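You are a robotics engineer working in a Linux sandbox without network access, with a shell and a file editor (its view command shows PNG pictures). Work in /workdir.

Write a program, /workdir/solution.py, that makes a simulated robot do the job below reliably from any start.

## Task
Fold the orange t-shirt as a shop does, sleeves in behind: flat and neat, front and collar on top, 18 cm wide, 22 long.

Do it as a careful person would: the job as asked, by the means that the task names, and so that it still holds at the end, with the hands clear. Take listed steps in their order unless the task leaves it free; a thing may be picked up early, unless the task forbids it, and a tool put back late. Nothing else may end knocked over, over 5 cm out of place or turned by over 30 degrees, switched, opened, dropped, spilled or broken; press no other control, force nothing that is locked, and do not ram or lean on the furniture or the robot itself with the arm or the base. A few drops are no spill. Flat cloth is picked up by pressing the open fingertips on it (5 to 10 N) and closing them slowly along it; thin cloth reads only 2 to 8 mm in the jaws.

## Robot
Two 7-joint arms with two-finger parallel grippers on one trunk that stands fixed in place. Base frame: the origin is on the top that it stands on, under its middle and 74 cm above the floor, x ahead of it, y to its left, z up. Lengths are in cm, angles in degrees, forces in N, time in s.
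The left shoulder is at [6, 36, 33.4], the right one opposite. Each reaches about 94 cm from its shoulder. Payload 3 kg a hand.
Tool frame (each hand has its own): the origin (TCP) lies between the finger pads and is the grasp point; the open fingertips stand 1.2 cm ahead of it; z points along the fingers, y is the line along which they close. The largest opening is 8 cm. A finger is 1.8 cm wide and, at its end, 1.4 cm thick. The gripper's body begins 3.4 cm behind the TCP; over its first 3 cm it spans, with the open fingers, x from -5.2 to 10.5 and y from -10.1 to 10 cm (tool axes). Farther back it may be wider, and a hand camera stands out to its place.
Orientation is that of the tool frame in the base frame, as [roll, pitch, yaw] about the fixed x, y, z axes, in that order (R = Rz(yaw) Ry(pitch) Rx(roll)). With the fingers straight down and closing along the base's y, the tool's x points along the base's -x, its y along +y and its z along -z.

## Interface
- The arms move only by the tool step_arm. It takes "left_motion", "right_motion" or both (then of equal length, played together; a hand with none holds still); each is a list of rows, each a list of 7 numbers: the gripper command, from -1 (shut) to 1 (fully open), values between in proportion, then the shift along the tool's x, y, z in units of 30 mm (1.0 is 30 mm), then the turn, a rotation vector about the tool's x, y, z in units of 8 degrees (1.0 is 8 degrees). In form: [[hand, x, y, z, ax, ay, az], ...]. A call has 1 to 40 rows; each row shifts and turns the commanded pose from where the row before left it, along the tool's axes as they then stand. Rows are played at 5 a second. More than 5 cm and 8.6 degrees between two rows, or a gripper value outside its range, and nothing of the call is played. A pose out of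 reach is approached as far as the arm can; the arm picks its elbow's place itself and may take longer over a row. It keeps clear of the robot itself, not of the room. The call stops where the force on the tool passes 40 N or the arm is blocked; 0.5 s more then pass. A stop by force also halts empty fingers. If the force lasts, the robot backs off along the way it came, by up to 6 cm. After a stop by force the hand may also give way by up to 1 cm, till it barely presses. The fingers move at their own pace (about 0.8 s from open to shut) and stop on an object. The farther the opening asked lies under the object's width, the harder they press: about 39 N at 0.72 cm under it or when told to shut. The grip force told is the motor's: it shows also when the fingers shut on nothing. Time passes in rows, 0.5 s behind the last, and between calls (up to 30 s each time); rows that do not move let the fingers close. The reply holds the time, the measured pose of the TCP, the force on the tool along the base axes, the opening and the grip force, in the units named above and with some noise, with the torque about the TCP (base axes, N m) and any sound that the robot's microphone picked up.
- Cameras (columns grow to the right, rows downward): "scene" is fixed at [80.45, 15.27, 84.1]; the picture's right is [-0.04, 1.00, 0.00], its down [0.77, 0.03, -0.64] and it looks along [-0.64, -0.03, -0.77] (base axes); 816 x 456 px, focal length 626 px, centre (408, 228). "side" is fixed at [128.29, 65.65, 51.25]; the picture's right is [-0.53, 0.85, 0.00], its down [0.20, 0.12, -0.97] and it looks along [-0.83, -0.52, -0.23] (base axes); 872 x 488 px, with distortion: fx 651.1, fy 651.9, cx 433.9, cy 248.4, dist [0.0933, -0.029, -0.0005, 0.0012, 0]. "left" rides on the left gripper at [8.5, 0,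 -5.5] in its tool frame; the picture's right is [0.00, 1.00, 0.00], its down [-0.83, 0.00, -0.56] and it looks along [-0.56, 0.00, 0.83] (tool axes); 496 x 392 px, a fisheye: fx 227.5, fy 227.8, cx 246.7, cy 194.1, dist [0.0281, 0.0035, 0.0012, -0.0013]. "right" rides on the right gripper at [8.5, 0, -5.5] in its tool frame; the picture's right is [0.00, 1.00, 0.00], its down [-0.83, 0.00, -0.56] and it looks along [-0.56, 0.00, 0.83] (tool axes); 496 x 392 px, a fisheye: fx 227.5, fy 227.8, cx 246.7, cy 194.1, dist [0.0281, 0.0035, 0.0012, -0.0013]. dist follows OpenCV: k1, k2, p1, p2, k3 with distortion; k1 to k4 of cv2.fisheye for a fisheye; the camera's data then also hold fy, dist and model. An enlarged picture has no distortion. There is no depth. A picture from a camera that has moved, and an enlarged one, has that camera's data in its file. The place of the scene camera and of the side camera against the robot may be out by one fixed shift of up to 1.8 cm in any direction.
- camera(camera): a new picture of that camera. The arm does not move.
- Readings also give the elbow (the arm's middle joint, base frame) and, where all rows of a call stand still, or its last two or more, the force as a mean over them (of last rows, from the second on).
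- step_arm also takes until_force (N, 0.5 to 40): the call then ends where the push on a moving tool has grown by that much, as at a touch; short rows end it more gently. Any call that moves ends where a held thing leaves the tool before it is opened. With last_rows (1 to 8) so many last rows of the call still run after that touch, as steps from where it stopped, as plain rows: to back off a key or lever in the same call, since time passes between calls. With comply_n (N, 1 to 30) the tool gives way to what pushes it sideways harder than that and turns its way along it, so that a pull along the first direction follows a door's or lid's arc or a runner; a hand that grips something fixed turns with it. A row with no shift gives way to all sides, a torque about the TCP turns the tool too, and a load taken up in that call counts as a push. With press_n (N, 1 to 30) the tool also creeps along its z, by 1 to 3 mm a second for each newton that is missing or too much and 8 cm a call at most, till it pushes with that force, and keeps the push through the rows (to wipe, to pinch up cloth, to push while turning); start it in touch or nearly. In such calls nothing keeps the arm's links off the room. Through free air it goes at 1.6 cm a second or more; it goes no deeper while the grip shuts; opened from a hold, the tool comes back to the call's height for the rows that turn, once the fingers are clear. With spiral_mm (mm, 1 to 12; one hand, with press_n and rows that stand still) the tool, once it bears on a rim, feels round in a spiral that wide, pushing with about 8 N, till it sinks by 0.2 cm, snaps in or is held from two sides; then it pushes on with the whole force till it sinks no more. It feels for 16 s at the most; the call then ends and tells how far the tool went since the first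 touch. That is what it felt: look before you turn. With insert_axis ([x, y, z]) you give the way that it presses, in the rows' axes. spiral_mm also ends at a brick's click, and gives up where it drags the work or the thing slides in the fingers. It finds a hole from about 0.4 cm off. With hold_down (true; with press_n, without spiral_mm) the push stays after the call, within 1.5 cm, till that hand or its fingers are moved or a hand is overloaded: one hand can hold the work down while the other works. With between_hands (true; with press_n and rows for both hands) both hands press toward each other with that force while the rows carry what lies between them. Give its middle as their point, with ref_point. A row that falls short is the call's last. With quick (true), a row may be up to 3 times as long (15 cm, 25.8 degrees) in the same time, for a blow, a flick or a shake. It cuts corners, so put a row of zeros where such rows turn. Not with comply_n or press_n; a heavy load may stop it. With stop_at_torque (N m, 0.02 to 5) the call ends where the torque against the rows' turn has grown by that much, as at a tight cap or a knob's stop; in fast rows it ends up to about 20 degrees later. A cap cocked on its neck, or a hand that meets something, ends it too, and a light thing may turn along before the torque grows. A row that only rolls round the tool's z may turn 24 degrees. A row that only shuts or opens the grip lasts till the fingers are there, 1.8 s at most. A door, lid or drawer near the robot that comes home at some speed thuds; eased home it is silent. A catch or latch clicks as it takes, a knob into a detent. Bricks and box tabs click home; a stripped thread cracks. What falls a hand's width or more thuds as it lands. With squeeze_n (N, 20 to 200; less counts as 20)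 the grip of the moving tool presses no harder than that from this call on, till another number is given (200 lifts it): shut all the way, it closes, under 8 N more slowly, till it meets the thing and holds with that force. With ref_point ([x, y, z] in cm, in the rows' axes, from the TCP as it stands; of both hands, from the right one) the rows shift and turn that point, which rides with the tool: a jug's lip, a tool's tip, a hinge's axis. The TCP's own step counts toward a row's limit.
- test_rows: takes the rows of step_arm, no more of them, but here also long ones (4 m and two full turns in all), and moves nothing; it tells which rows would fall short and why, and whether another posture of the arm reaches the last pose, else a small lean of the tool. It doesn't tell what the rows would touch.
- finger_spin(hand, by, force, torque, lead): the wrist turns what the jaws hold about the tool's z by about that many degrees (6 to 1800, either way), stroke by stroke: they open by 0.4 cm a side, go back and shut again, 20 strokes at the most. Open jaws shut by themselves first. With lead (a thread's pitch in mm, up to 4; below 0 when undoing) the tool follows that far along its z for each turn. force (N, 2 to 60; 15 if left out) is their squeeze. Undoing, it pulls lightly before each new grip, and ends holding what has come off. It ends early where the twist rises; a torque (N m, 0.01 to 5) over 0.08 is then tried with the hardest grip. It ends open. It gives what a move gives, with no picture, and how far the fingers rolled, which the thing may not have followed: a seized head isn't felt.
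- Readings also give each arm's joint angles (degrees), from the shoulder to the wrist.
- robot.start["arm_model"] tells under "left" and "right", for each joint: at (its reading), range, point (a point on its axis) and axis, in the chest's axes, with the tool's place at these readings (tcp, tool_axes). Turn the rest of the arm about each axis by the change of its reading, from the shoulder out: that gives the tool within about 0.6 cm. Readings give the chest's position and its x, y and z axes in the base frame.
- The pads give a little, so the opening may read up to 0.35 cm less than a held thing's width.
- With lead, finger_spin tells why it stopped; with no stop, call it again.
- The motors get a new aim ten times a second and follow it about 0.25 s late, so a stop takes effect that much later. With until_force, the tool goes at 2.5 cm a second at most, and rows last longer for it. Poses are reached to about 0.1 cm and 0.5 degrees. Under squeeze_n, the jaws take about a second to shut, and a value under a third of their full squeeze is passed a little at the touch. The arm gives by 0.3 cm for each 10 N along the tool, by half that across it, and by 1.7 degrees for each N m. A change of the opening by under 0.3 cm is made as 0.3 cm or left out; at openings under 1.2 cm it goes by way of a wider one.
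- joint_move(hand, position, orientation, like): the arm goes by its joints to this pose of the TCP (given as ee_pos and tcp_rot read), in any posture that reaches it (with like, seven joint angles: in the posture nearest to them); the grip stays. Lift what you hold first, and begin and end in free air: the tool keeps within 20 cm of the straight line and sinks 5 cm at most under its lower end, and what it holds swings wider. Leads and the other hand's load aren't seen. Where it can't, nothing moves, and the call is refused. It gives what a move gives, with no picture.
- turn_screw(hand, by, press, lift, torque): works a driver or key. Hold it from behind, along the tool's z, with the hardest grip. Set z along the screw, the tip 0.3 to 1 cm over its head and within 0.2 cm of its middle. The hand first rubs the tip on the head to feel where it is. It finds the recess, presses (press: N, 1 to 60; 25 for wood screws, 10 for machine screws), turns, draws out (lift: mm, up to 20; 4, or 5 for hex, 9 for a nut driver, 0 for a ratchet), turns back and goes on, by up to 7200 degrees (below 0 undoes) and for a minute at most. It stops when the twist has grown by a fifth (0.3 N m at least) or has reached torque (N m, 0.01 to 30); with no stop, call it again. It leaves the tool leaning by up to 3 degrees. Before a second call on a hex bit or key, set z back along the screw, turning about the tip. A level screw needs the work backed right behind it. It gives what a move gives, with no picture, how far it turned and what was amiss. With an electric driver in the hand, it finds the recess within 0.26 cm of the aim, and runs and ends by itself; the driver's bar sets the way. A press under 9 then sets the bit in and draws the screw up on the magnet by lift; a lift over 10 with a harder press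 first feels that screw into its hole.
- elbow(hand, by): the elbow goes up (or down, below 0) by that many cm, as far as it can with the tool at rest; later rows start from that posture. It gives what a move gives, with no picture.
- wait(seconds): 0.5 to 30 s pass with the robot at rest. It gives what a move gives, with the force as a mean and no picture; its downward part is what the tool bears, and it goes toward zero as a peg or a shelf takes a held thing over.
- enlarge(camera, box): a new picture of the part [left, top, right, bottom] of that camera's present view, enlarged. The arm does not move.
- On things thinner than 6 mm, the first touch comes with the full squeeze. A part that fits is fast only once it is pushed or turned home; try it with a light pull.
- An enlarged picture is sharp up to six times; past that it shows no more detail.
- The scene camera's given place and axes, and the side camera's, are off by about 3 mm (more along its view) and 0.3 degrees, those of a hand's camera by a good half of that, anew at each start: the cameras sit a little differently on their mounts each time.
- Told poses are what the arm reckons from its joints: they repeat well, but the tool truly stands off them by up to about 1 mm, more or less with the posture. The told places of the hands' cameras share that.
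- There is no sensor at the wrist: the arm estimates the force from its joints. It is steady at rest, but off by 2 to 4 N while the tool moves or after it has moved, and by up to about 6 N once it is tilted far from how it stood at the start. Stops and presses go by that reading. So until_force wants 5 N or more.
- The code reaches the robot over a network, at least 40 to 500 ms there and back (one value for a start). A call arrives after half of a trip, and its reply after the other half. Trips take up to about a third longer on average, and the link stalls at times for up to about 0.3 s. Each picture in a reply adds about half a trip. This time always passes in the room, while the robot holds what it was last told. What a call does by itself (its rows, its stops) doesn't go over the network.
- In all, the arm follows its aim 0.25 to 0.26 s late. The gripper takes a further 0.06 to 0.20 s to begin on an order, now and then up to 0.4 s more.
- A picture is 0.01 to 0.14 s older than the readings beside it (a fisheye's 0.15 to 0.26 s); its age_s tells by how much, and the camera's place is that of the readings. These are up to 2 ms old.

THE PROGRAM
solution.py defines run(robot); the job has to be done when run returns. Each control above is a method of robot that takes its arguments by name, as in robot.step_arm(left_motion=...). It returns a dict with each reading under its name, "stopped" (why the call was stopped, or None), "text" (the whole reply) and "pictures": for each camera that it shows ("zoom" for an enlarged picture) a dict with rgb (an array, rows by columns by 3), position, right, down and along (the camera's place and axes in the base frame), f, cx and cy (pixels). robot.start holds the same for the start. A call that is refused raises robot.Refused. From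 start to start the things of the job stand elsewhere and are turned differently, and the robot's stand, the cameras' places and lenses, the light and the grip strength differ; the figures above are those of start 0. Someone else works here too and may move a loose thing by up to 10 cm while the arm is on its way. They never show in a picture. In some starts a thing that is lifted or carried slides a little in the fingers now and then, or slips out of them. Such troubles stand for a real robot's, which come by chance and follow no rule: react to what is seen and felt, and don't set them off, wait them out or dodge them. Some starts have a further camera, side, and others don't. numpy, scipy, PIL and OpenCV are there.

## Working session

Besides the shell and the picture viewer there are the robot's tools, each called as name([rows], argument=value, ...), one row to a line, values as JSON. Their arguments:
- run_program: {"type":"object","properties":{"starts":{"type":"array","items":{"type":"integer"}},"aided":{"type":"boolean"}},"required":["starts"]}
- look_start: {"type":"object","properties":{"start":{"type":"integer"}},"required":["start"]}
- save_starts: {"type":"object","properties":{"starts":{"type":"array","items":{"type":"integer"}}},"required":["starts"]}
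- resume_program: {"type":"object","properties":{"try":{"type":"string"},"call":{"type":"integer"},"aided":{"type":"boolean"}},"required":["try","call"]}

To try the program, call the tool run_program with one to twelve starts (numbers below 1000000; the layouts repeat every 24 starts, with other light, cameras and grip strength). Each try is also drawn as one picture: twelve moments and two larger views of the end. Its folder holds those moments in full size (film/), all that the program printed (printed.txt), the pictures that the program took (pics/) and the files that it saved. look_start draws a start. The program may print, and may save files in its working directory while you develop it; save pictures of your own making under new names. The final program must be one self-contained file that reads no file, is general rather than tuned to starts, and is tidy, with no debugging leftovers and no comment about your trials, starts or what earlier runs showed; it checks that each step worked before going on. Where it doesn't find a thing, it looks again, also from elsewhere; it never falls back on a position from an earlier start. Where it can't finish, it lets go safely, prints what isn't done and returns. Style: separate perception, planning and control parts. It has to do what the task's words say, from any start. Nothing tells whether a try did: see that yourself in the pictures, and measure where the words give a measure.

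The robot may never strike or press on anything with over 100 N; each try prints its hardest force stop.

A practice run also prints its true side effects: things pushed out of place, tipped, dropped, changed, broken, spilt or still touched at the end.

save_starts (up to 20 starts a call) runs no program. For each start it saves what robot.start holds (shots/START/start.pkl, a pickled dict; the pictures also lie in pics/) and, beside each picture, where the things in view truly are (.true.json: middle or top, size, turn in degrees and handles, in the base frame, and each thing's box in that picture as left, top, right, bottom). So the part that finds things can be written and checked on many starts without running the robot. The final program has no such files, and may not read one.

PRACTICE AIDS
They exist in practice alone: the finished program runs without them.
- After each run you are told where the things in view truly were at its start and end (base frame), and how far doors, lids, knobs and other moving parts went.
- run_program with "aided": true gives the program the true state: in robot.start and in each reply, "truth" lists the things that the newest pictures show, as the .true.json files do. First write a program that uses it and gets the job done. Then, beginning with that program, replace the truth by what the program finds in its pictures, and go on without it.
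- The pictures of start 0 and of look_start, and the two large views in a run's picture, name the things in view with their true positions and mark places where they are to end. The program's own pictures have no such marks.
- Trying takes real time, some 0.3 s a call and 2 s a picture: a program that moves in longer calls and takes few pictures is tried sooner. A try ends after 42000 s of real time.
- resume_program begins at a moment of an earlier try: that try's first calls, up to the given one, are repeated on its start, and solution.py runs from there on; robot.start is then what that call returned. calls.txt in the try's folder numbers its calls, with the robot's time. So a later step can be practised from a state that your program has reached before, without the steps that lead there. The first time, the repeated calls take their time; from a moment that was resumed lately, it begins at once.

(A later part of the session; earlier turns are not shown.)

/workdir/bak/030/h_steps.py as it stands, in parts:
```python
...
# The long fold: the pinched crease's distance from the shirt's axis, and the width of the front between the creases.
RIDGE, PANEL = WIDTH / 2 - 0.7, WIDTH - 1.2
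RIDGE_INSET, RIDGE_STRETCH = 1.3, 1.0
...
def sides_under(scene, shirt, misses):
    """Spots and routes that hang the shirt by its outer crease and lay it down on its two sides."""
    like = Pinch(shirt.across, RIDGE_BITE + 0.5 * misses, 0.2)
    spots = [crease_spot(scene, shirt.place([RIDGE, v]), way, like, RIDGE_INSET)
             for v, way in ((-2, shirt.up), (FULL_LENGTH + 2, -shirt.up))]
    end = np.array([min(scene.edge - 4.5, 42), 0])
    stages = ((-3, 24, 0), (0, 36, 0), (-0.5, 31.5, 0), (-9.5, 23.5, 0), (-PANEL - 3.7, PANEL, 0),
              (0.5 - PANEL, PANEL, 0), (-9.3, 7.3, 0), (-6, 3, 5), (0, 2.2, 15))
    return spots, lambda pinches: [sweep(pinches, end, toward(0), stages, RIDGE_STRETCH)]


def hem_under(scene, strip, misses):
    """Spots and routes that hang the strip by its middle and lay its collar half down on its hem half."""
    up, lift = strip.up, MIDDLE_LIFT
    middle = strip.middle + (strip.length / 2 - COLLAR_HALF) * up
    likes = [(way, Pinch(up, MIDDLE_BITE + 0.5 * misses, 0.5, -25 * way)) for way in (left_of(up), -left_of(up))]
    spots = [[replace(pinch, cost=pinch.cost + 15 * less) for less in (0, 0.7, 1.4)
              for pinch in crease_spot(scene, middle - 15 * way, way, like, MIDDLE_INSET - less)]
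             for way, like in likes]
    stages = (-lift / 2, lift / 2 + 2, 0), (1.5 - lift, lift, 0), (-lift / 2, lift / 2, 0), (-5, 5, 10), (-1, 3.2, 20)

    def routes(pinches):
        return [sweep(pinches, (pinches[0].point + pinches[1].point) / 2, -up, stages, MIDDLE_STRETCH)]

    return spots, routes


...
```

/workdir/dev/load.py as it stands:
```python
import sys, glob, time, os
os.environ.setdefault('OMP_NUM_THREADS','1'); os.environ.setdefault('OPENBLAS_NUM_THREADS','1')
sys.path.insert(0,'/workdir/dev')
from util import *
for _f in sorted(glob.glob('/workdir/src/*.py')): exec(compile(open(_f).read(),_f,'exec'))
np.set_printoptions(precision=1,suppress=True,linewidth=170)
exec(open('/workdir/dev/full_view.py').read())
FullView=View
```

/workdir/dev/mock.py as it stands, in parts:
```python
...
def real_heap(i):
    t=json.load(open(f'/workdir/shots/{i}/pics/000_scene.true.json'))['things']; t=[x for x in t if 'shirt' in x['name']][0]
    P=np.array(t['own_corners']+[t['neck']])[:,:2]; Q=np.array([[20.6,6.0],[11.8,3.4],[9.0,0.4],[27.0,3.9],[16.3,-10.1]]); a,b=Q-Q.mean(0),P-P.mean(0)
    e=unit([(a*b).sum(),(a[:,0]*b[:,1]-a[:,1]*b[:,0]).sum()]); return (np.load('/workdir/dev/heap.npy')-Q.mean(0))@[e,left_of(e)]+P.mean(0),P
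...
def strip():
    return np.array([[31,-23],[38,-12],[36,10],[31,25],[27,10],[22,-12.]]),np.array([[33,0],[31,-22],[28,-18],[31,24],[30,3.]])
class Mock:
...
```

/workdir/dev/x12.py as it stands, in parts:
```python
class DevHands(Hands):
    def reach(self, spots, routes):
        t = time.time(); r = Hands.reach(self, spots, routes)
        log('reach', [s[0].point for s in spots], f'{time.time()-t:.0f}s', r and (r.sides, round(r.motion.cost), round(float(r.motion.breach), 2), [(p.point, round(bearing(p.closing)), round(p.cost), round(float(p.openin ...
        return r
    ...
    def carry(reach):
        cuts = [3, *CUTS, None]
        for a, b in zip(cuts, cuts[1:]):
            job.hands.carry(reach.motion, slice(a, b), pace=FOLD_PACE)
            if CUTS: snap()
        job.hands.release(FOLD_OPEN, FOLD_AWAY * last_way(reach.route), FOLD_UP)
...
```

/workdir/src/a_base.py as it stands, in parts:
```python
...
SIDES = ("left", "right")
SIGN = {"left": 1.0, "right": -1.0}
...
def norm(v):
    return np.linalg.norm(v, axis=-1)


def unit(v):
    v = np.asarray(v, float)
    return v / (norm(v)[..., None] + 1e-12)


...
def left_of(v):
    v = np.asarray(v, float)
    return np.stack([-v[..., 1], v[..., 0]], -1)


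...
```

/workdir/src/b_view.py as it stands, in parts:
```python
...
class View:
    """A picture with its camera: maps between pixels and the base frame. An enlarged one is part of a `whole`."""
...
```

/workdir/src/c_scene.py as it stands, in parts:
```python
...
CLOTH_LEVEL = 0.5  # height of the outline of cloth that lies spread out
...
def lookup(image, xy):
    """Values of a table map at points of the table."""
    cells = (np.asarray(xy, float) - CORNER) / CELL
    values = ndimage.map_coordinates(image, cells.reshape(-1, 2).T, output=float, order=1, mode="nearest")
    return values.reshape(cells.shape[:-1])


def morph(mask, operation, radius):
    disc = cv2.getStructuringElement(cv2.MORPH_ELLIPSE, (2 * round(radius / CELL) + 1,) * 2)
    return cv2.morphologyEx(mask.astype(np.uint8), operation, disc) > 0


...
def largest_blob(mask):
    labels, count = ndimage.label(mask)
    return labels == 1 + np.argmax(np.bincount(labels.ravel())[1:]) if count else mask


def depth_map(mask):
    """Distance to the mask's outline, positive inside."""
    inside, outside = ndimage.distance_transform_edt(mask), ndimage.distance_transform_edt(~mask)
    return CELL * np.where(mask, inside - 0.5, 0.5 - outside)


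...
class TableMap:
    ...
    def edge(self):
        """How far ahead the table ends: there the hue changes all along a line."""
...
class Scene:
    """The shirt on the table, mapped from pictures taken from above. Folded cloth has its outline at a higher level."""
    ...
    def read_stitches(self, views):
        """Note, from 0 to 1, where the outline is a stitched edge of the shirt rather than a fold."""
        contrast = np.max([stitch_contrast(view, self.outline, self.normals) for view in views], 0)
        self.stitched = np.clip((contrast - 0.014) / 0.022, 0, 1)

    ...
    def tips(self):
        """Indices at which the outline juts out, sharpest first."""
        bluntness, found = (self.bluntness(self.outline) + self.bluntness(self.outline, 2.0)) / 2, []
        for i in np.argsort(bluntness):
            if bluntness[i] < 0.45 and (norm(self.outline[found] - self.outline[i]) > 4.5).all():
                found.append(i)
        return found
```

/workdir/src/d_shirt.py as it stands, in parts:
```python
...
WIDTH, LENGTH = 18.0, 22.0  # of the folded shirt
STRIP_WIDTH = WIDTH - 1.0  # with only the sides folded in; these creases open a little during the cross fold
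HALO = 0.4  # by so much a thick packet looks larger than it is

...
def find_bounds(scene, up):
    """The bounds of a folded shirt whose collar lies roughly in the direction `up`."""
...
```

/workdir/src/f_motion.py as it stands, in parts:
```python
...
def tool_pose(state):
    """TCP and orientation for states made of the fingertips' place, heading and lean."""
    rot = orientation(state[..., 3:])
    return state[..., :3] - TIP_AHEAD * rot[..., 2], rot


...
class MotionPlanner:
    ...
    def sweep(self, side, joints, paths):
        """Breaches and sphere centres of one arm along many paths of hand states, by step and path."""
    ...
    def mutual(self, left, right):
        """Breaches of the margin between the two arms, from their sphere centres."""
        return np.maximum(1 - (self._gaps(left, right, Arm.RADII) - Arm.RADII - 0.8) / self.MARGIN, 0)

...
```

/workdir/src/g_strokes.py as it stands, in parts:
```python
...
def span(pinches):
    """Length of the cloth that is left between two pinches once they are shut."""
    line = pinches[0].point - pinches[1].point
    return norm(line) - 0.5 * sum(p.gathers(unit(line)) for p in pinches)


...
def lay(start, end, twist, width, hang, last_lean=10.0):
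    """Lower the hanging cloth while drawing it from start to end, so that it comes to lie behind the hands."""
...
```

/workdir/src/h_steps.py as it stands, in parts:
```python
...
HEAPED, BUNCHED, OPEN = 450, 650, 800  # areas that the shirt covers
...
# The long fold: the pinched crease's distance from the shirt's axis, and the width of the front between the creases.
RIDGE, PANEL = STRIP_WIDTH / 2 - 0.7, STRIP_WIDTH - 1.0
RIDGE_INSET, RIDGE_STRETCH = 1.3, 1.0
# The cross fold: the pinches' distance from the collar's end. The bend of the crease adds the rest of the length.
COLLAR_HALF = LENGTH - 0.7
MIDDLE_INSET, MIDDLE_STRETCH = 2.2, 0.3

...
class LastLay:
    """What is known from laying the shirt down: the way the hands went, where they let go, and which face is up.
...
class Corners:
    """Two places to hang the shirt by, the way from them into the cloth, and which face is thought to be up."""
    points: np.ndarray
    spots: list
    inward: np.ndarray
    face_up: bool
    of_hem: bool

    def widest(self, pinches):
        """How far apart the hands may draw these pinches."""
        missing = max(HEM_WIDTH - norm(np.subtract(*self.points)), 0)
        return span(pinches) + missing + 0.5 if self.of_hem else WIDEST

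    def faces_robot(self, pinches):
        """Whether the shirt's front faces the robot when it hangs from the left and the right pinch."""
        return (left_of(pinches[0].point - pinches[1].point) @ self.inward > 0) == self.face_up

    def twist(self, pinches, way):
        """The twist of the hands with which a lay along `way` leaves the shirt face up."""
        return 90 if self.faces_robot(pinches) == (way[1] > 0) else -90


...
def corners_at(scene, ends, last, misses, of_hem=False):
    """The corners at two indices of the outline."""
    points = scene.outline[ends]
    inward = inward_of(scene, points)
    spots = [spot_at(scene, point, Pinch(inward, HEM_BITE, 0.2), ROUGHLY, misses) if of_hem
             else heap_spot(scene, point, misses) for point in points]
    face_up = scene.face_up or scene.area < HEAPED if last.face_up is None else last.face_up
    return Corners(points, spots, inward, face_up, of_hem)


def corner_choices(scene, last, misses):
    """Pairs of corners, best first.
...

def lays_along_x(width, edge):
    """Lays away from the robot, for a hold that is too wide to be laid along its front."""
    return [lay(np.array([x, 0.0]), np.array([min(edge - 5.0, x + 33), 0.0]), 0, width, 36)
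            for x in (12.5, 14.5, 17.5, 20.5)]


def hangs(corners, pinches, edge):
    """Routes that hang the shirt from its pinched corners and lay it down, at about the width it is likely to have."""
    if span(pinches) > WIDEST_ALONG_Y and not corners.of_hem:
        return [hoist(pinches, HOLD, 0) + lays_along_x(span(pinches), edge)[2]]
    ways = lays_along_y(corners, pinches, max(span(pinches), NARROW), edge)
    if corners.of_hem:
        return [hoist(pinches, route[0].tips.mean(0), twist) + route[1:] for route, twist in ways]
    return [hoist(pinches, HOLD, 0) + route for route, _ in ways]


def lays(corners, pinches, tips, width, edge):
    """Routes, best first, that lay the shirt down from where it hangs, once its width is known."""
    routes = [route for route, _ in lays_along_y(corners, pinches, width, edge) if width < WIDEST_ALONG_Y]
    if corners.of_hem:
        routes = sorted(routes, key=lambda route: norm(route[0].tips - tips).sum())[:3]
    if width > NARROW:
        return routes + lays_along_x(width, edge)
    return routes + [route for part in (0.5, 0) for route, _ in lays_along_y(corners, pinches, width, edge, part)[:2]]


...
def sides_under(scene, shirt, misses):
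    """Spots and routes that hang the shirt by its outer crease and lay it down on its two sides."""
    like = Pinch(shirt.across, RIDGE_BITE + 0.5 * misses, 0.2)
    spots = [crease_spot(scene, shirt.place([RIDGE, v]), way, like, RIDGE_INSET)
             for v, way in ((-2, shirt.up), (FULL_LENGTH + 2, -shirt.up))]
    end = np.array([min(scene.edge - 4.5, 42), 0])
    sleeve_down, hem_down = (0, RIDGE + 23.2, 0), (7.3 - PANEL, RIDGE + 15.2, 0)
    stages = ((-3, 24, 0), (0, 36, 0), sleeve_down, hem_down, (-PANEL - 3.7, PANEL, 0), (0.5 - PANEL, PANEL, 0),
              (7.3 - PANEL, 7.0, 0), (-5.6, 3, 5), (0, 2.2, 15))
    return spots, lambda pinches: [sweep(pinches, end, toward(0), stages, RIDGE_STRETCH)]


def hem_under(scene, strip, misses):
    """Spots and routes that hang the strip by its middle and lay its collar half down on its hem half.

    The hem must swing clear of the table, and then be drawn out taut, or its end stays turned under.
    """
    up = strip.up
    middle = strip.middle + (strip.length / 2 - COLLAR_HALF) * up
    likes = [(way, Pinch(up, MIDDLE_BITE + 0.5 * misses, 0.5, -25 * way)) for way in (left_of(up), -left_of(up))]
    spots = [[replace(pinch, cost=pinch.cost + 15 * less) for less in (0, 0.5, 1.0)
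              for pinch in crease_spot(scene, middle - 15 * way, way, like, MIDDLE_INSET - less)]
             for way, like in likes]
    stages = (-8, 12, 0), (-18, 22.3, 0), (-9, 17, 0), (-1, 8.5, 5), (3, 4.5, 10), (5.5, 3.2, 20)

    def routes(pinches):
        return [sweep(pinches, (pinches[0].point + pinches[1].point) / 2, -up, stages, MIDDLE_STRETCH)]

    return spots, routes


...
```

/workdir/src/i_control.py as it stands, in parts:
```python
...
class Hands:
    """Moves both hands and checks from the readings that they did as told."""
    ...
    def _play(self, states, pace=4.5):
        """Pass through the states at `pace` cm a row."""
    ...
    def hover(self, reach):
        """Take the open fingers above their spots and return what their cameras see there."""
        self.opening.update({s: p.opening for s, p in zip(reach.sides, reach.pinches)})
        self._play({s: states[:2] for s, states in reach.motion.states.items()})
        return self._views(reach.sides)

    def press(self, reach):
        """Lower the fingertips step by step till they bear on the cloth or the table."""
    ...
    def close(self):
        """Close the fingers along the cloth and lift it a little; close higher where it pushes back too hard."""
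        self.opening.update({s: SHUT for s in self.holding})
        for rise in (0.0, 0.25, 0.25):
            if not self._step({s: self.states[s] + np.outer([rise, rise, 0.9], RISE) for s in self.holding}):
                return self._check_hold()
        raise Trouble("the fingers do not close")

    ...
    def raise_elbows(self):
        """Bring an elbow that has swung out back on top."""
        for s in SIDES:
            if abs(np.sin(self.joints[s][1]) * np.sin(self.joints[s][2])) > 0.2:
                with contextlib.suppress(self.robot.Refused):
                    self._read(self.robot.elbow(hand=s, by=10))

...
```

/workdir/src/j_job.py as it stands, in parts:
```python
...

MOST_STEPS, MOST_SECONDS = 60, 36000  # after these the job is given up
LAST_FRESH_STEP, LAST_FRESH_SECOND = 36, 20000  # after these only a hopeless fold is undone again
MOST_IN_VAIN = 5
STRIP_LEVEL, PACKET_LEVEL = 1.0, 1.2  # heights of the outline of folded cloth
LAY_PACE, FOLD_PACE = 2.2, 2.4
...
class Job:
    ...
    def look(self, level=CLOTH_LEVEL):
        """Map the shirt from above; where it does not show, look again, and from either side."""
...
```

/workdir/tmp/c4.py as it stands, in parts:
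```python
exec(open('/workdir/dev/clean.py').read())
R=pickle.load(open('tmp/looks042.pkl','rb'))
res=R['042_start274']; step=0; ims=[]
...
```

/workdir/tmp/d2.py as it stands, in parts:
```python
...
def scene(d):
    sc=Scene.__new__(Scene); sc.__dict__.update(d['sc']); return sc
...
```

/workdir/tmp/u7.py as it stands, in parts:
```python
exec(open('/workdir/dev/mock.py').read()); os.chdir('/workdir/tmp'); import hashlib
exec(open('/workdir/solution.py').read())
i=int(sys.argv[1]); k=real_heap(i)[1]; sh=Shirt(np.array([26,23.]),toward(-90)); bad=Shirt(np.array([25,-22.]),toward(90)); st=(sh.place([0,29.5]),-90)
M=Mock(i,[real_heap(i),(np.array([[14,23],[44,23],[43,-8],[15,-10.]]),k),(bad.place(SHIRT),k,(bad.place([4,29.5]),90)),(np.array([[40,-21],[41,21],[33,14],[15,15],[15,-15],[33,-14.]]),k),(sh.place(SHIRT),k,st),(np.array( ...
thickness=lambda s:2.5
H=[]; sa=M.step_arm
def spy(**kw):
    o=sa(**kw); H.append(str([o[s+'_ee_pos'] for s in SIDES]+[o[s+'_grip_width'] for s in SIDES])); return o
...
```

```bash
cd /workdir; cat > tmp/c5.py <<'E'
exec(open('/workdir/dev/mock.py').read())
D='/workdir/runs/042_start274/pics/'
M=Mock(10,[real_heap(10)]); H=Hands(M); H.look()
sc=Scene([View(pic(D+'588_left.png')),View(pic(D+'589_right.png'))],CLOTH_LEVEL,45.)
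sc.read_stitches([View(pic(D+f'{n}_zoom.png'),sc.views[0]) for n in range(590,594)])
hv=[np.array(pic(D+f)['position']) for f in ('595_left.png','596_right.png')]
def cams(reach):
    out=[]
    for s in SIDES:
        p,R=tool_pose(reach.motion.states[s][1]); out.append(p+R@[8.5,0,-5.5])
    return np.array(out)
import copy
seen=set()
for way in ((0,1),(0,-1)):
  last=LastLay(np.array(way,float),np.array([[20,22*way[1]],[35,22*way[1]]]))
  for c in itertools.islice(corner_choices(sc,last,0),3):
    key=tuple(c.points.round().ravel())
    if key in seen: continue
    seen.add(key)
    r=H.reach(c.spots,partial(hangs,c,edge=45.))
    if not r: continue
    err=norm(cams(r)-hv); print(c.points.round(),err)
    if err.max()<3:
        for w in (14,18,22,26,30):
            M2=copy.deepcopy(M); H2=copy.deepcopy(H); H2.robot=M2
            H2.hover(r); H2.press(r); H2.close(); H2.carry(r.motion,slice(3,6))
            H2.stretch=None
            l,rr=H2.tips(); d=(w-norm(l-rr))/2
            H2._play({s:[H2.states[s]+SIGN[s]*d*np.r_[unit(l-rr),0,0,0]] for s in SIDES}); H2.raise_elbows()
            try: route,mo=H2.way(lays(c,r.pinches,H2.tips(),w,45.))
            except Trouble as t: print(w,t); continue
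            H2.carry(mo,pace=LAY_PACE)
            b,balls=H2.planner.sweep('right',H2.joints['right'],H2.states['right'][None,None])
            bl,ballsl=H2.planner.sweep('left',H2.joints['left'],H2.states['left'][None,None])
            mu=H2.planner.mutual(ballsl,balls)[0,0]
            print(w,'breach %.2f'%mo.breach,'L',H2.states['left'],'R',H2.states['right'],'q',np.degrees(H2.joints['right']).round(),'terms',{int(i):round(float(b[0,0,i]),2) for i in np.flatnonzero(b[0,0]>.3)},'mut',mu.max().round(2))
E
timeout 500 python3 tmp/c5.py
```

```text
[[23. -9.]
 [14.  5.]] [0.3 0.3]
14 breach 0.30 L [  21.   -22.     1.4 -137.4   -2.     5.2] R [ 35.  -22.    1.4 172.7  15.4  -9.5] q [  56.   18.  -28.  156.   55.   30. -197.] terms {} mut 0.18
18 breach 0.38 L [  19.   -22.     1.4 -133.5    2.     5.3] R [ 37.  -22.    1.4 176.5   9.6  -6. ] q [  54.   18.  -24.  155.   53.   22. -198.] terms {} mut 0.28
22 breach 0.38 L [  35.8   29.8    1.4 -227.9    6.   -10.3] R [20.2 14.2  1.4 38.7 -5.9 -3.6] q [ 52.  32.  18. 131. -47.  19.  72.] terms {} mut 0.0
26 breach 0.03 L [  40.    13.     1.4 -215.4    9.5   -1.6] R [ 40.  -13.    1.4  91.6  10.    0.1] q [ 34.  21.   0. 146.  15.  22. -72.] terms {} mut 0.0
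30 breach 0.04 L [  40.    15.     1.4 -215.4    9.4   -2.4] R [ 40.  -15.    1.4  91.6  10.1   0.2] q [ 33.  20.  -1. 148.  15.  22. -74.] terms {} mut 0.0
[[23. -9.]
 [34. 23.]] [28.4 11.6]
[[23. -9.]
 [17. 11.]] [ 3.2 16.4]
[[21. 26.]
 [14.  5.]] [20.7 25.4]
[[21. 26.]
 [17. 11.]] [21.3 27.2]
[[23. -9.]
 [21. 26.]] [21.3 11.7]
```

```bash
cd /workdir; sed -i 's/for w in (14,18,22,26,30):/for w in (19,20,21,23,24):/; s/for way in ((0,1),(0,-1)):/for way in ((0,1),):/; s/last,0),3)/last,0),1)/' tmp/c5.py; timeout 500 python3 tmp/c5.py; python3 - <<'E'
import os
os.chdir('/workdir')
from PIL import Image
a=Image.open('runs/042_start274/pics/610_left.png'); b=Image.open('runs/042_start274/pics/611_right.png')
W=Image.new('RGB',(992,392)); W.paste(a,(0,0)); W.paste(b,(496,0)); W.save('tmp/t.jpg')
E
```

```text
[[23. -9.]
 [14.  5.]] [0.3 0.3]
19 breach 0.69 L [  37.5   22.     1.4 -216.6   22.3  -19.8] R [18.5 22.   1.4 -3.2  7.3 -8.1] q [ 47.  41.  27. 119. -23.  20.  92.] terms {} mut 0.0
20 breach 0.94 L [  18.   -22.     1.4 -133.5    1.7    7.1] R [ 38.  -22.    1.4 175.3   5.7  -3.7] q [  54.   18.  -22.  156.   53.   16. -195.] terms {} mut 0.08
21 breach 0.53 L [  17.5  -22.     1.4 -129.2    2.3    7.4] R [ 38.5 -22.    1.4 177.7   5.2  -3. ] q [  53.   19.  -21.  155.   51.   16. -195.] terms {} mut 0.0
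23 breach 0.45 L [  16.5  -22.     1.4 -125.5    7.1    7.2] R [ 39.5 -22.    1.4 176.7   4.4   1.1] q [  60.   21.  -28.  154.   44.   16. -187.] terms {} mut 0.18
24 breach 0.11 L [  36.5   30.5    1.4 -246.1    3.8  -15.8] R [19.5 13.5  1.4 46.9 -4.4  8.1] q [ 49.  34.  25. 126. -36.  35.  56.] terms {} mut 0.08
```

```bash
cd /workdir; cat > tmp/c6.py <<'E'
exec(open('/workdir/dev/clean.py').read())
R=pickle.load(open('tmp/looks030.pkl','rb'))
D=[]
for run,res in R.items():
    for i,r in enumerate(res):
        if r['kind']=='strip' and i+1<len(res) and res[i+1]['kind']=='packet':
            views=[View(pic(r['l'])),View(pic(r['r']))]
            sc=Scene(views,STRIP_LEVEL,r['edge']); b=find_bounds(sc,r['up'])
            seen=np.array([m.seen for m in sc.maps])
            coarse=depth_map(largest_blob(morph((sc.masks|~seen).all(0)&sc.masks.any(0),cv2.MORPH_OPEN,.5)))
            mid=b.middle+(b.length/2-20.8)*b.up; d=[]
            for way in (left_of(b.up),-left_of(b.up)):
                t=np.arange(0,16,.05); P=mid-15*way+t[:,None]*way
                def first(depth):
                    f=P[:,None]+np.outer([-.5,0,.5],b.up)*5.5
                    return t[np.argmax((lookup(depth,f)>=2.8).all(1))]
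                d.append((first(coarse)-first(sc.depth),way[0]))
            d=sorted(d,key=lambda e:e[1]); p=res[i+1]['b']
            D.append([d[0][0],d[1][0],b.width,b.length,b.filled,b.thickness,p['width'],p['length'],p['filled'],p['thickness']])
D=np.array(D); np.set_printoptions(precision=2)
print('outer inner sw sl sf sz pw pl pf pz'); print(D.mean(0)); print(D.std(0)); print(np.corrcoef(D.T)[6:])
print(D[np.argsort(D[:,6])][:,2:])
E
python3 tmp/c6.py; sed -n 55,140p src/d_shirt.py
```

```text
outer inner sw sl sf sz pw pl pf pz
[ 0.15  0.13 18.08 43.17  0.89  1.9  19.83 20.97  0.84  3.6 ]
[0.3  0.18 1.13 1.25 0.04 0.49 1.33 0.63 0.03 0.55]
[[-0.08 -0.27  0.64 -0.15 -0.33  0.01  1.    0.13 -0.7  -0.45]
 [-0.21  0.03  0.41 -0.31 -0.58  0.25  0.13  1.   -0.42 -0.04]
 [-0.08  0.15 -0.33  0.24  0.41 -0.26 -0.7  -0.42  1.    0.1 ]
 [ 0.24 -0.05 -0.42 -0.08 -0.    0.49 -0.45 -0.04  0.1   1.  ]]
[[16.86 43.45  0.91  2.   17.28 21.47  0.87  4.3 ]
 [17.5  40.49  0.88  2.15 17.94 21.66  0.85  3.5 ]
 [18.23 43.75  0.89  1.7  18.12 20.8   0.89  2.9 ]
 [17.69 40.93  0.88  2.7  18.75 20.48  0.86  4.1 ]
 [19.48 42.75  0.83  2.2  18.79 21.64  0.87  3.8 ]
 [17.35 43.74  0.86  2.5  18.82 22.04  0.85  4.9 ]
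 [17.15 43.57  0.9   1.6  18.85 21.35  0.82  4.3 ]
 [17.5  43.99  0.92  1.1  18.85 20.91  0.84  2.9 ]
 [18.5  44.24  0.93  1.68 19.27 20.79  0.88  3.9 ]
 [16.95 44.53  0.91  1.8  19.28 19.93  0.84  4.2 ]
 [17.25 44.23  0.94  1.5  19.32 20.17  0.88  3.5 ]
 [17.11 43.74  0.91  1.8  19.33 20.83  0.82  3.9 ]
 [17.37 43.49  0.91  2.   19.42 21.08  0.82  4.1 ]
 [17.74 44.47  0.93  1.2  19.5  20.37  0.88  2.8 ]
 [17.13 43.27  0.89  1.9  19.52 20.6   0.82  4.2 ]
 [18.48 41.5   0.84  3.   19.54 20.61  0.82  4.  ]
 [17.45 43.43  0.93  1.7  19.9  20.45  0.86  3.8 ]
 [17.25 44.25  0.94  1.5  20.06 20.22  0.85  3.2 ]
 [18.8  43.56  0.89  1.5  20.18 19.99  0.85  3.7 ]
 [18.5  43.    0.87  2.3  20.23 21.5   0.82  3.4 ]
 [19.25 43.98  0.88  1.7  20.3  21.21  0.84  3.1 ]
 [17.87 43.02  0.91  1.7  20.73 20.46  0.84  3.4 ]
 [17.39 44.54  0.91  1.9  20.92 21.91  0.79  2.9 ]
 [18.3  41.83  0.88  1.5  20.92 21.34  0.84  3.  ]
 [18.38 43.9   0.93  1.8  21.73 20.99  0.82  3.5 ]
 [18.71 40.21  0.83  3.3  21.99 21.    0.8   3.8 ]
 [19.68 43.99  0.88  1.5  22.64 20.91  0.8   2.9 ]
 [22.4  40.97  0.76  1.9  22.92 22.51  0.79  2.9 ]]
        parts = (v < 0.5) & (np.abs(u) < 12), (v > 7) & (v < 22) & (u > 0), (v > 38) & (np.abs(u) < 11)
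        return np.array([short[part].max() for part in parts])


def find_shirt(scene):
    """The pose in which a spread-out shirt has its print on the star and its outline nearest to the scene's."""
    ways, heights = toward(scene.star.point + np.arange(0, 360, 72)), STAR_HEIGHT + np.arange(-1, 1.1, 0.5)
    poses = [Shirt(scene.star.middle - height * up, up) for up in ways for height in heights]
    return min(poses, key=lambda shirt: shirt.misfit(scene))


@dataclass
class Bounds:
    """The smallest box round a folded shirt, what part of it is cloth, and how far off its axis the star lies."""
    middle: np.ndarray
    up: np.ndarray
    width: float
    length: float
    thickness: float
    filled: float
    off_centre: float

    def __str__(self):
        return f"{self.width:.1f} cm wide, {self.length:.1f} cm long and {self.thickness:.1f} cm thick"

    def flaw_as_strip(self):
        """How far it is from a tidy shirt with its sides folded in; up to 1 will do."""
        return max(abs(self.width - STRIP_WIDTH) / 2.6, (1 - self.filled) / 0.175, self.off_centre / 2.2)

    def flaw_as_packet(self):
        """How far it is from a neatly folded shirt; up to 1 will do."""
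        off_size = np.abs(np.subtract([self.width, self.length], [WIDTH, LENGTH]) - HALO).max()
        return max(off_size / 1.6, (1 - self.filled) / 0.175, self.off_centre / 2.2, self.thickness / 1.75 - 1)


def find_bounds(scene, up):
    """The bounds of a folded shirt whose collar lies roughly in the direction `up`."""
    outline, ways = scene.outline, toward(bearing(up) + np.arange(-30, 30.1, 0.5))
    axes = min(np.stack([left_of(ways), ways], 1), key=lambda axes: np.ptp(outline @ axes.T, axis=0).prod())
    low, high = np.percentile(outline @ axes.T, [0, 100], axis=0)
    middle, size = (low + high) / 2 @ axes, high - low + CELL
    off_centre = abs((scene.star.middle - middle) @ axes[0]) if scene.star else np.inf
    return Bounds(middle, axes[1], *size, thickness(scene), scene.area / size.prod(), off_centre)


def thickness(scene):
    """How high the higher parts of the cloth stand, away from its edges and where the views agree well."""
    heights, matches = height_map(scene.views, scene.mask)
    depths = scene.depth[scene.mask]
    inner = depths > min(2.5, depths.max() / 2)
    return np.percentile(heights[inner & (matches >= np.percentile(matches[inner], 25))], 75)


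def inward_of(scene, corners):
    """The direction square to the line between two corners that leads into the cloth."""
    normal = left_of(unit(corners[1] - corners[0]))
    return normal * np.sign(normal @ (scene.centre - corners[0]) + 1e-9)


def pair_features(scene, ends, up):
    """What the outline looks like at and between two tips. `up` is the way in which the collar is thought to lie."""
    corners, between = scene.outline[ends], scene.between(*ends)
    inward, rays = inward_of(scene, corners), unit(corners - scene.centre)
    flanks = lookup(scene.depth, corners[:, None] + np.outer([3, 6, 9], inward))
    from_print = norm(corners - GRID[scene.print].mean(0)) - 22 if scene.print.sum() > 40 else 0
    return {"bent": np.abs(lookup(scene.depth, np.linspace(*corners, 15)[1:-1])).mean(),
            "skew": np.abs(flanks).mean(),
            "undercut": np.maximum(-flanks, 0).mean(),
            "blunt": scene.bluntness(corners, 8.0).max(),
            "backed": lookup(scene.depth, corners.mean(0) + 5 * inward),
            "overtopped": ((corners[0] - scene.outline) @ inward).max(),
            "apart": len(between) / len(scene.outline),
            "opposed": -rays[0] @ rays[1],
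            "stitched between": scene.stitched[between].mean(),
            "stitched at tips": sum(scene.stitched_beside(end, 1, 7).max() for end in ends),
            "from print": np.clip(from_print, -8, 8).sum(),
            "from far end": min((corners @ up).max() - (scene.outline @ up).min(), 15) if any(up) else 10,
            "beside star": abs((scene.star.middle - corners.mean(0)) @ left_of(inward)) if scene.star else 4,
            "span": norm(corners[0] - corners[1]),
            "too long": max(norm(corners[0] - corners[1]) - HEM_WIDTH - 1, 0),
            "any": 1.0}


def odds(weights, features):
    """Logarithm of the odds that a pair of tips is what the weights describe."""
    return sum(weight * features[name] for name, weight in weights.items())
```

```bash
cd /workdir; python3 - <<'E'
import re
def sub(f,a,b):
    s=open(f).read(); assert s.count(a)==1,(f,a,s.count(a)); open(f,'w').write(s.replace(a,b))
h='src/h_steps.py'
sub(h,"RIDGE, PANEL = STRIP_WIDTH / 2 - 0.7, STRIP_WIDTH - 1.0","RIDGE, PANEL = WIDTH / 2 - 0.7, WIDTH - 1.2")
sub(h,"COLLAR_HALF = LENGTH - 0.7\nMIDDLE_INSET, MIDDLE_STRETCH = 2.2, 0.3","COLLAR_HALF = LENGTH - 0.2\nMIDDLE_INSET, MIDDLE_STRETCH = 2.9, -1.0")
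sub(h,"""    sleeve_down, hem_down = (0, RIDGE + 23.2, 0), (7.3 - PANEL, RIDGE + 15.2, 0)
    stages = ((-3, 24, 0), (0, 36, 0), sleeve_down, hem_down, (-PANEL - 3.7, PANEL, 0), (0.5 - PANEL, PANEL, 0),
              (7.3 - PANEL, 7.0, 0), (-5.6, 3, 5), (0, 2.2, 15))
""","""    stages = ((-3, 24, 0), (0, 36, 0), (-0.5, 31.5, 0), (-9.5, 23.5, 0), (-PANEL - 3.7, PANEL, 0),
              (0.5 - PANEL, PANEL, 0), (-9.3, 7.3, 0), (-6, 3, 5), (0, 2.2, 15))
""")
sub(h,"""    The hem must swing clear of the table, and then be drawn out taut, or its end stays turned under.
    \"\"\"
    up = strip.up
""","""    The strip is lifted no higher than the hem needs to get under: where it hangs free, its side folds open.
    \"\"\"
    up, lift = strip.up, np.clip(strip.length - COLLAR_HALF - 2.3, 17.0, 19.2)
""")
sub(h,"for less in (0, 0.5, 1.0)","for less in (0, 0.7, 1.4)")
sub(h,"    stages = (-8, 12, 0), (-18, 22.3, 0), (-9, 17, 0), (-1, 8.5, 5), (3, 4.5, 10), (5.5, 3.2, 20)\n",
"    stages = (-lift / 2, lift / 2 + 2, 0), (1.5 - lift, lift, 0), (-lift / 2, lift / 2, 0), (-5, 5, 10), (-1, 3.2, 20)\n")
sub(h,'''    """Two places to hang the shirt by, the way from them into the cloth, and which face is thought to be up."""
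    points: np.ndarray
    spots: list
    inward: np.ndarray
    face_up: bool
    of_hem: bool
''','''    """Two places to hang the shirt by, the way from them into the cloth, and which face is thought to be up.

    `area` is what the shirt covers before it is lifted.
    """
    points: np.ndarray
    spots: list
    inward: np.ndarray
    face_up: bool
    of_hem: bool
    area: float
''')
sub(h,"return Corners(points, spots, inward, face_up, of_hem)","return Corners(points, spots, inward, face_up, of_hem, scene.area)")
sub(h,'''def lays_along_x(width, edge):
    """Lays away from the robot, for a hold that is too wide to be laid along its front."""
    return [lay(np.array([x, 0.0]), np.array([min(edge - 5.0, x + 33), 0.0]), 0, width, 36)
            for x in (12.5, 14.5, 17.5, 20.5)]
''','''def lays_along_x(corners, width, edge):
    """Lays away from the robot, for a hold that is too wide to be laid along its front.

    A heap may hang short and pile up under the hands, so it is let go farther from the table's edge.
    """
    farthest = edge - np.interp(corners.area, [HEAPED, BUNCHED], [10.0, 5.0])
    return [lay(np.array([x, 0.0]), np.array([min(farthest, x + 33), 0.0]), 0, width, 36)
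            for x in (12.5, 14.5, 17.5, 20.5)]
''')
sub(h,"lays_along_x(span(pinches), edge)[2]","lays_along_x(corners, span(pinches), edge)[2]")
sub(h,"routes + lays_along_x(width, edge)","routes + lays_along_x(corners, width, edge)")
d='src/d_shirt.py'
sub(d,"STRIP_WIDTH = WIDTH - 1.0  # with only the sides folded in; these creases open a little during the cross fold\n","")
sub(d,"abs(self.width - STRIP_WIDTH) / 2.6","abs(self.width - WIDTH) / 2.2")
j='src/j_job.py'
sub(j,"MOST_STEPS, MOST_SECONDS = 60, 36000","MOST_STEPS, MOST_SECONDS = 70, 36000")
sub(j,"LAST_FRESH_STEP, LAST_FRESH_SECOND = 36, 20000","LAST_FRESH_STEP, LAST_FRESH_SECOND = 45, 20000")
E
grep -n STRIP_WIDTH src/*.py; ./build.sh; sed -n 1,30p src/d_shirt.py; cat build.sh; python3 tmp/u7.py 256
```

```text
1600 solution.py


# ----------------------------------------------------------------------------------------------------------------------
# Perception: the shape of the shirt
# ----------------------------------------------------------------------------------------------------------------------

# Outline of the flat shirt, from the middle of its hem past armpit, cuff and shoulder to its neck.
HALF_SHIRT = np.array([[0, 0], [15.5, 0], [15.8, 26], [19.8, 26], [24, 34.3], [13, 40.5], [4.5, 44.3], [0, 43.6]])
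SHIRT = np.vstack([HALF_SHIRT, HALF_SHIRT[::-1] * [-1, 1]])
RIM = np.concatenate([np.linspace(a, b, int(norm(b - a)) + 1)[:-1] for a, b in zip(SHIRT, SHIRT[1:])])
HEM_WIDTH, FULL_LENGTH, STAR_HEIGHT = 31.0, 44.3, 29.5
WIDTH, LENGTH = 18.0, 22.0  # of the folded shirt
HALO = 0.4  # by so much a thick packet looks larger than it is

# Weights of `pair_features` that tell the corners of the hem, and the cuffs, from other tips of the outline.
LIKE_HEM = {"any": 8.5, "bent": -0.7, "skew": -0.37, "blunt": -13.7, "backed": 0.29, "apart": -13.1, "too long": -0.15,
            "stitched between": 5.7, "stitched at tips": -1.1, "from print": 0.17, "from far end": -0.24,
            "beside star": -0.25}
LIKE_CUFFS = {"any": 1.1, "undercut": 1.17, "backed": 0.29, "overtopped": -0.24, "apart": -12.6, "opposed": 2.2,
              "stitched between": -3.2, "beside star": -0.34}


@dataclass
class Shirt:
    """A shirt that lies spread out: the middle of its hem and the way to its collar.

    Its own coordinates are u, across it and away from the robot, and v, from the hem to the collar.
    """
    hem: np.ndarray
    up: np.ndarray
#!/bin/sh
# build.sh [extra dev files]: joins src (and the dev files) into solution.py
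cd /workdir; cat src/*.py "$@" > solution.py; python3 -m py_compile solution.py && wc -l solution.py
The shirt is folded, front on top, 18.2 cm wide, 22.5 cm long and 2.5 cm thick.
99 26c804042c437a2c78ed98798740003a
```

```bash
cd /workdir; cat > tmp/c7.py <<'E'
exec(open('/workdir/dev/mock.py').read())
import copy
from multiprocessing import Pool
def one(a):
    run,idx=a; r=R[run][idx]; edge=r['edge']
    M=Mock(10,[real_heap(10)]); H=Hands(M); H.look()
    sc=Scene([View(pic(r['l'])),View(pic(r['r']))],CLOTH_LEVEL,edge); out=f"{run} {idx} A{sc.area:.0f} e{edge:.0f}: "
    for c in corner_choices(sc,LastLay(),0):
        re=H.reach(c.spots,partial(hangs,c,edge=edge))
        if re: break
    else: return out+'none'
    for w in (28,35,42.5):
      for area in (c.area,900):
        c2=replace(c,area=area)
        M2=copy.deepcopy(M); H2=copy.deepcopy(H); H2.robot=M2
        H2.hover(re); H2.press(re); H2.close(); H2.carry(re.motion,slice(3,6))
        l,rr=H2.tips(); d=(w-norm(l-rr))/2
        H2._play({s:[H2.states[s]+SIGN[s]*d*np.r_[unit(l-rr),0,0,0]] for s in SIDES}); H2.raise_elbows()
        try: route,mo=H2.way(lays_along_x(c2,w,edge)); out+=f" w{w} {route[0].tips[0,0]:.0f}>{route[-1].tips[0,0]:.0f} b{mo.breach:.2f}"
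        except Trouble as t: out+=f" w{w} FAIL"
    return out
R={**pickle.load(open('tmp/looks030.pkl','rb')),**pickle.load(open('tmp/looks042.pkl','rb'))}
jobs=[('030_start240',0),('030_start240',2),('030_start240',23),('030_start240',24),('042_start287',0),('030_start256',0),('042_start274',33),('042_start284',4)]
with Pool(2) as p:
    for o in p.imap(one,jobs): print(o)
E
timeout 570 python3 tmp/c7.py
```

```text
030_start240 0 A272 e40:  w28 12>30 b0.16 w28 12>35 b0.10 w35 13>30 b0.12 w35 13>35 b0.17 w42.5 13>30 b0.21 w42.5 13>35 b0.14
030_start240 2 A235 e40:  w28 12>30 b0.06 w28 12>35 b0.05 w35 13>30 b0.13 w35 13>35 b0.09 w42.5 13>30 b0.26 w42.5 13>35 b0.12
030_start240 23 A353 e40:  w28 12>30 b0.59 w28 12>35 b0.58 w35 13>30 b0.76 w35 13>35 b0.77 w42.5 13>30 b0.91 w42.5 13>35 b0.91
030_start240 24 A392 e40:  w28 12>30 b0.05 w28 12>35 b0.04 w35 13>30 b0.08 w35 13>35 b0.08 w42.5 13>30 b0.19 w42.5 13>35 b0.11
042_start287 0 A263 e45:  w28 12>35 b0.05 w28 12>40 b0.05 w35 13>35 b0.07 w35 13>40 b0.07 w42.5 13>35 b0.10 w42.5 13>40 b0.13
030_start256 0 A255 e44:  w28 12>34 b0.11 w28 12>39 b0.17 w35 13>34 b0.08 w35 13>39 b0.32 w42.5 13>34 b0.11 w42.5 13>39 b0.10
042_start274 33 A245 e45:  w28 12>35 b0.04 w28 12>40 b0.06 w35 13>35 b0.08 w35 13>40 b0.08 w42.5 13>35 b0.10 w42.5 13>40 b0.10
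042_start284 4 A386 e44:  w28 12>34 b0.34 w28 12>39 b0.33 w35 13>34 b0.51 w35 13>39 b0.50 w42.5 13>34 b0.75 w42.5 13>39 b0.75
```

```bash
cd /workdir; mkdir -p bak/043; cp src/*.py bak/043/; cp solution.py bak/solution043.py
python3 -m pyflakes solution.py 2>/dev/null; awk 'length>120' solution.py | wc -l; grep -n "open(\|import " solution.py
```

```text
0
9:import contextlib
10:import itertools
11:import time
12:from dataclasses import dataclass, replace
13:from functools import partial
15:import cv2
16:import numpy as np
17:from scipy import ndimage
18:from scipy.spatial.transform import Rotation as Rot
```

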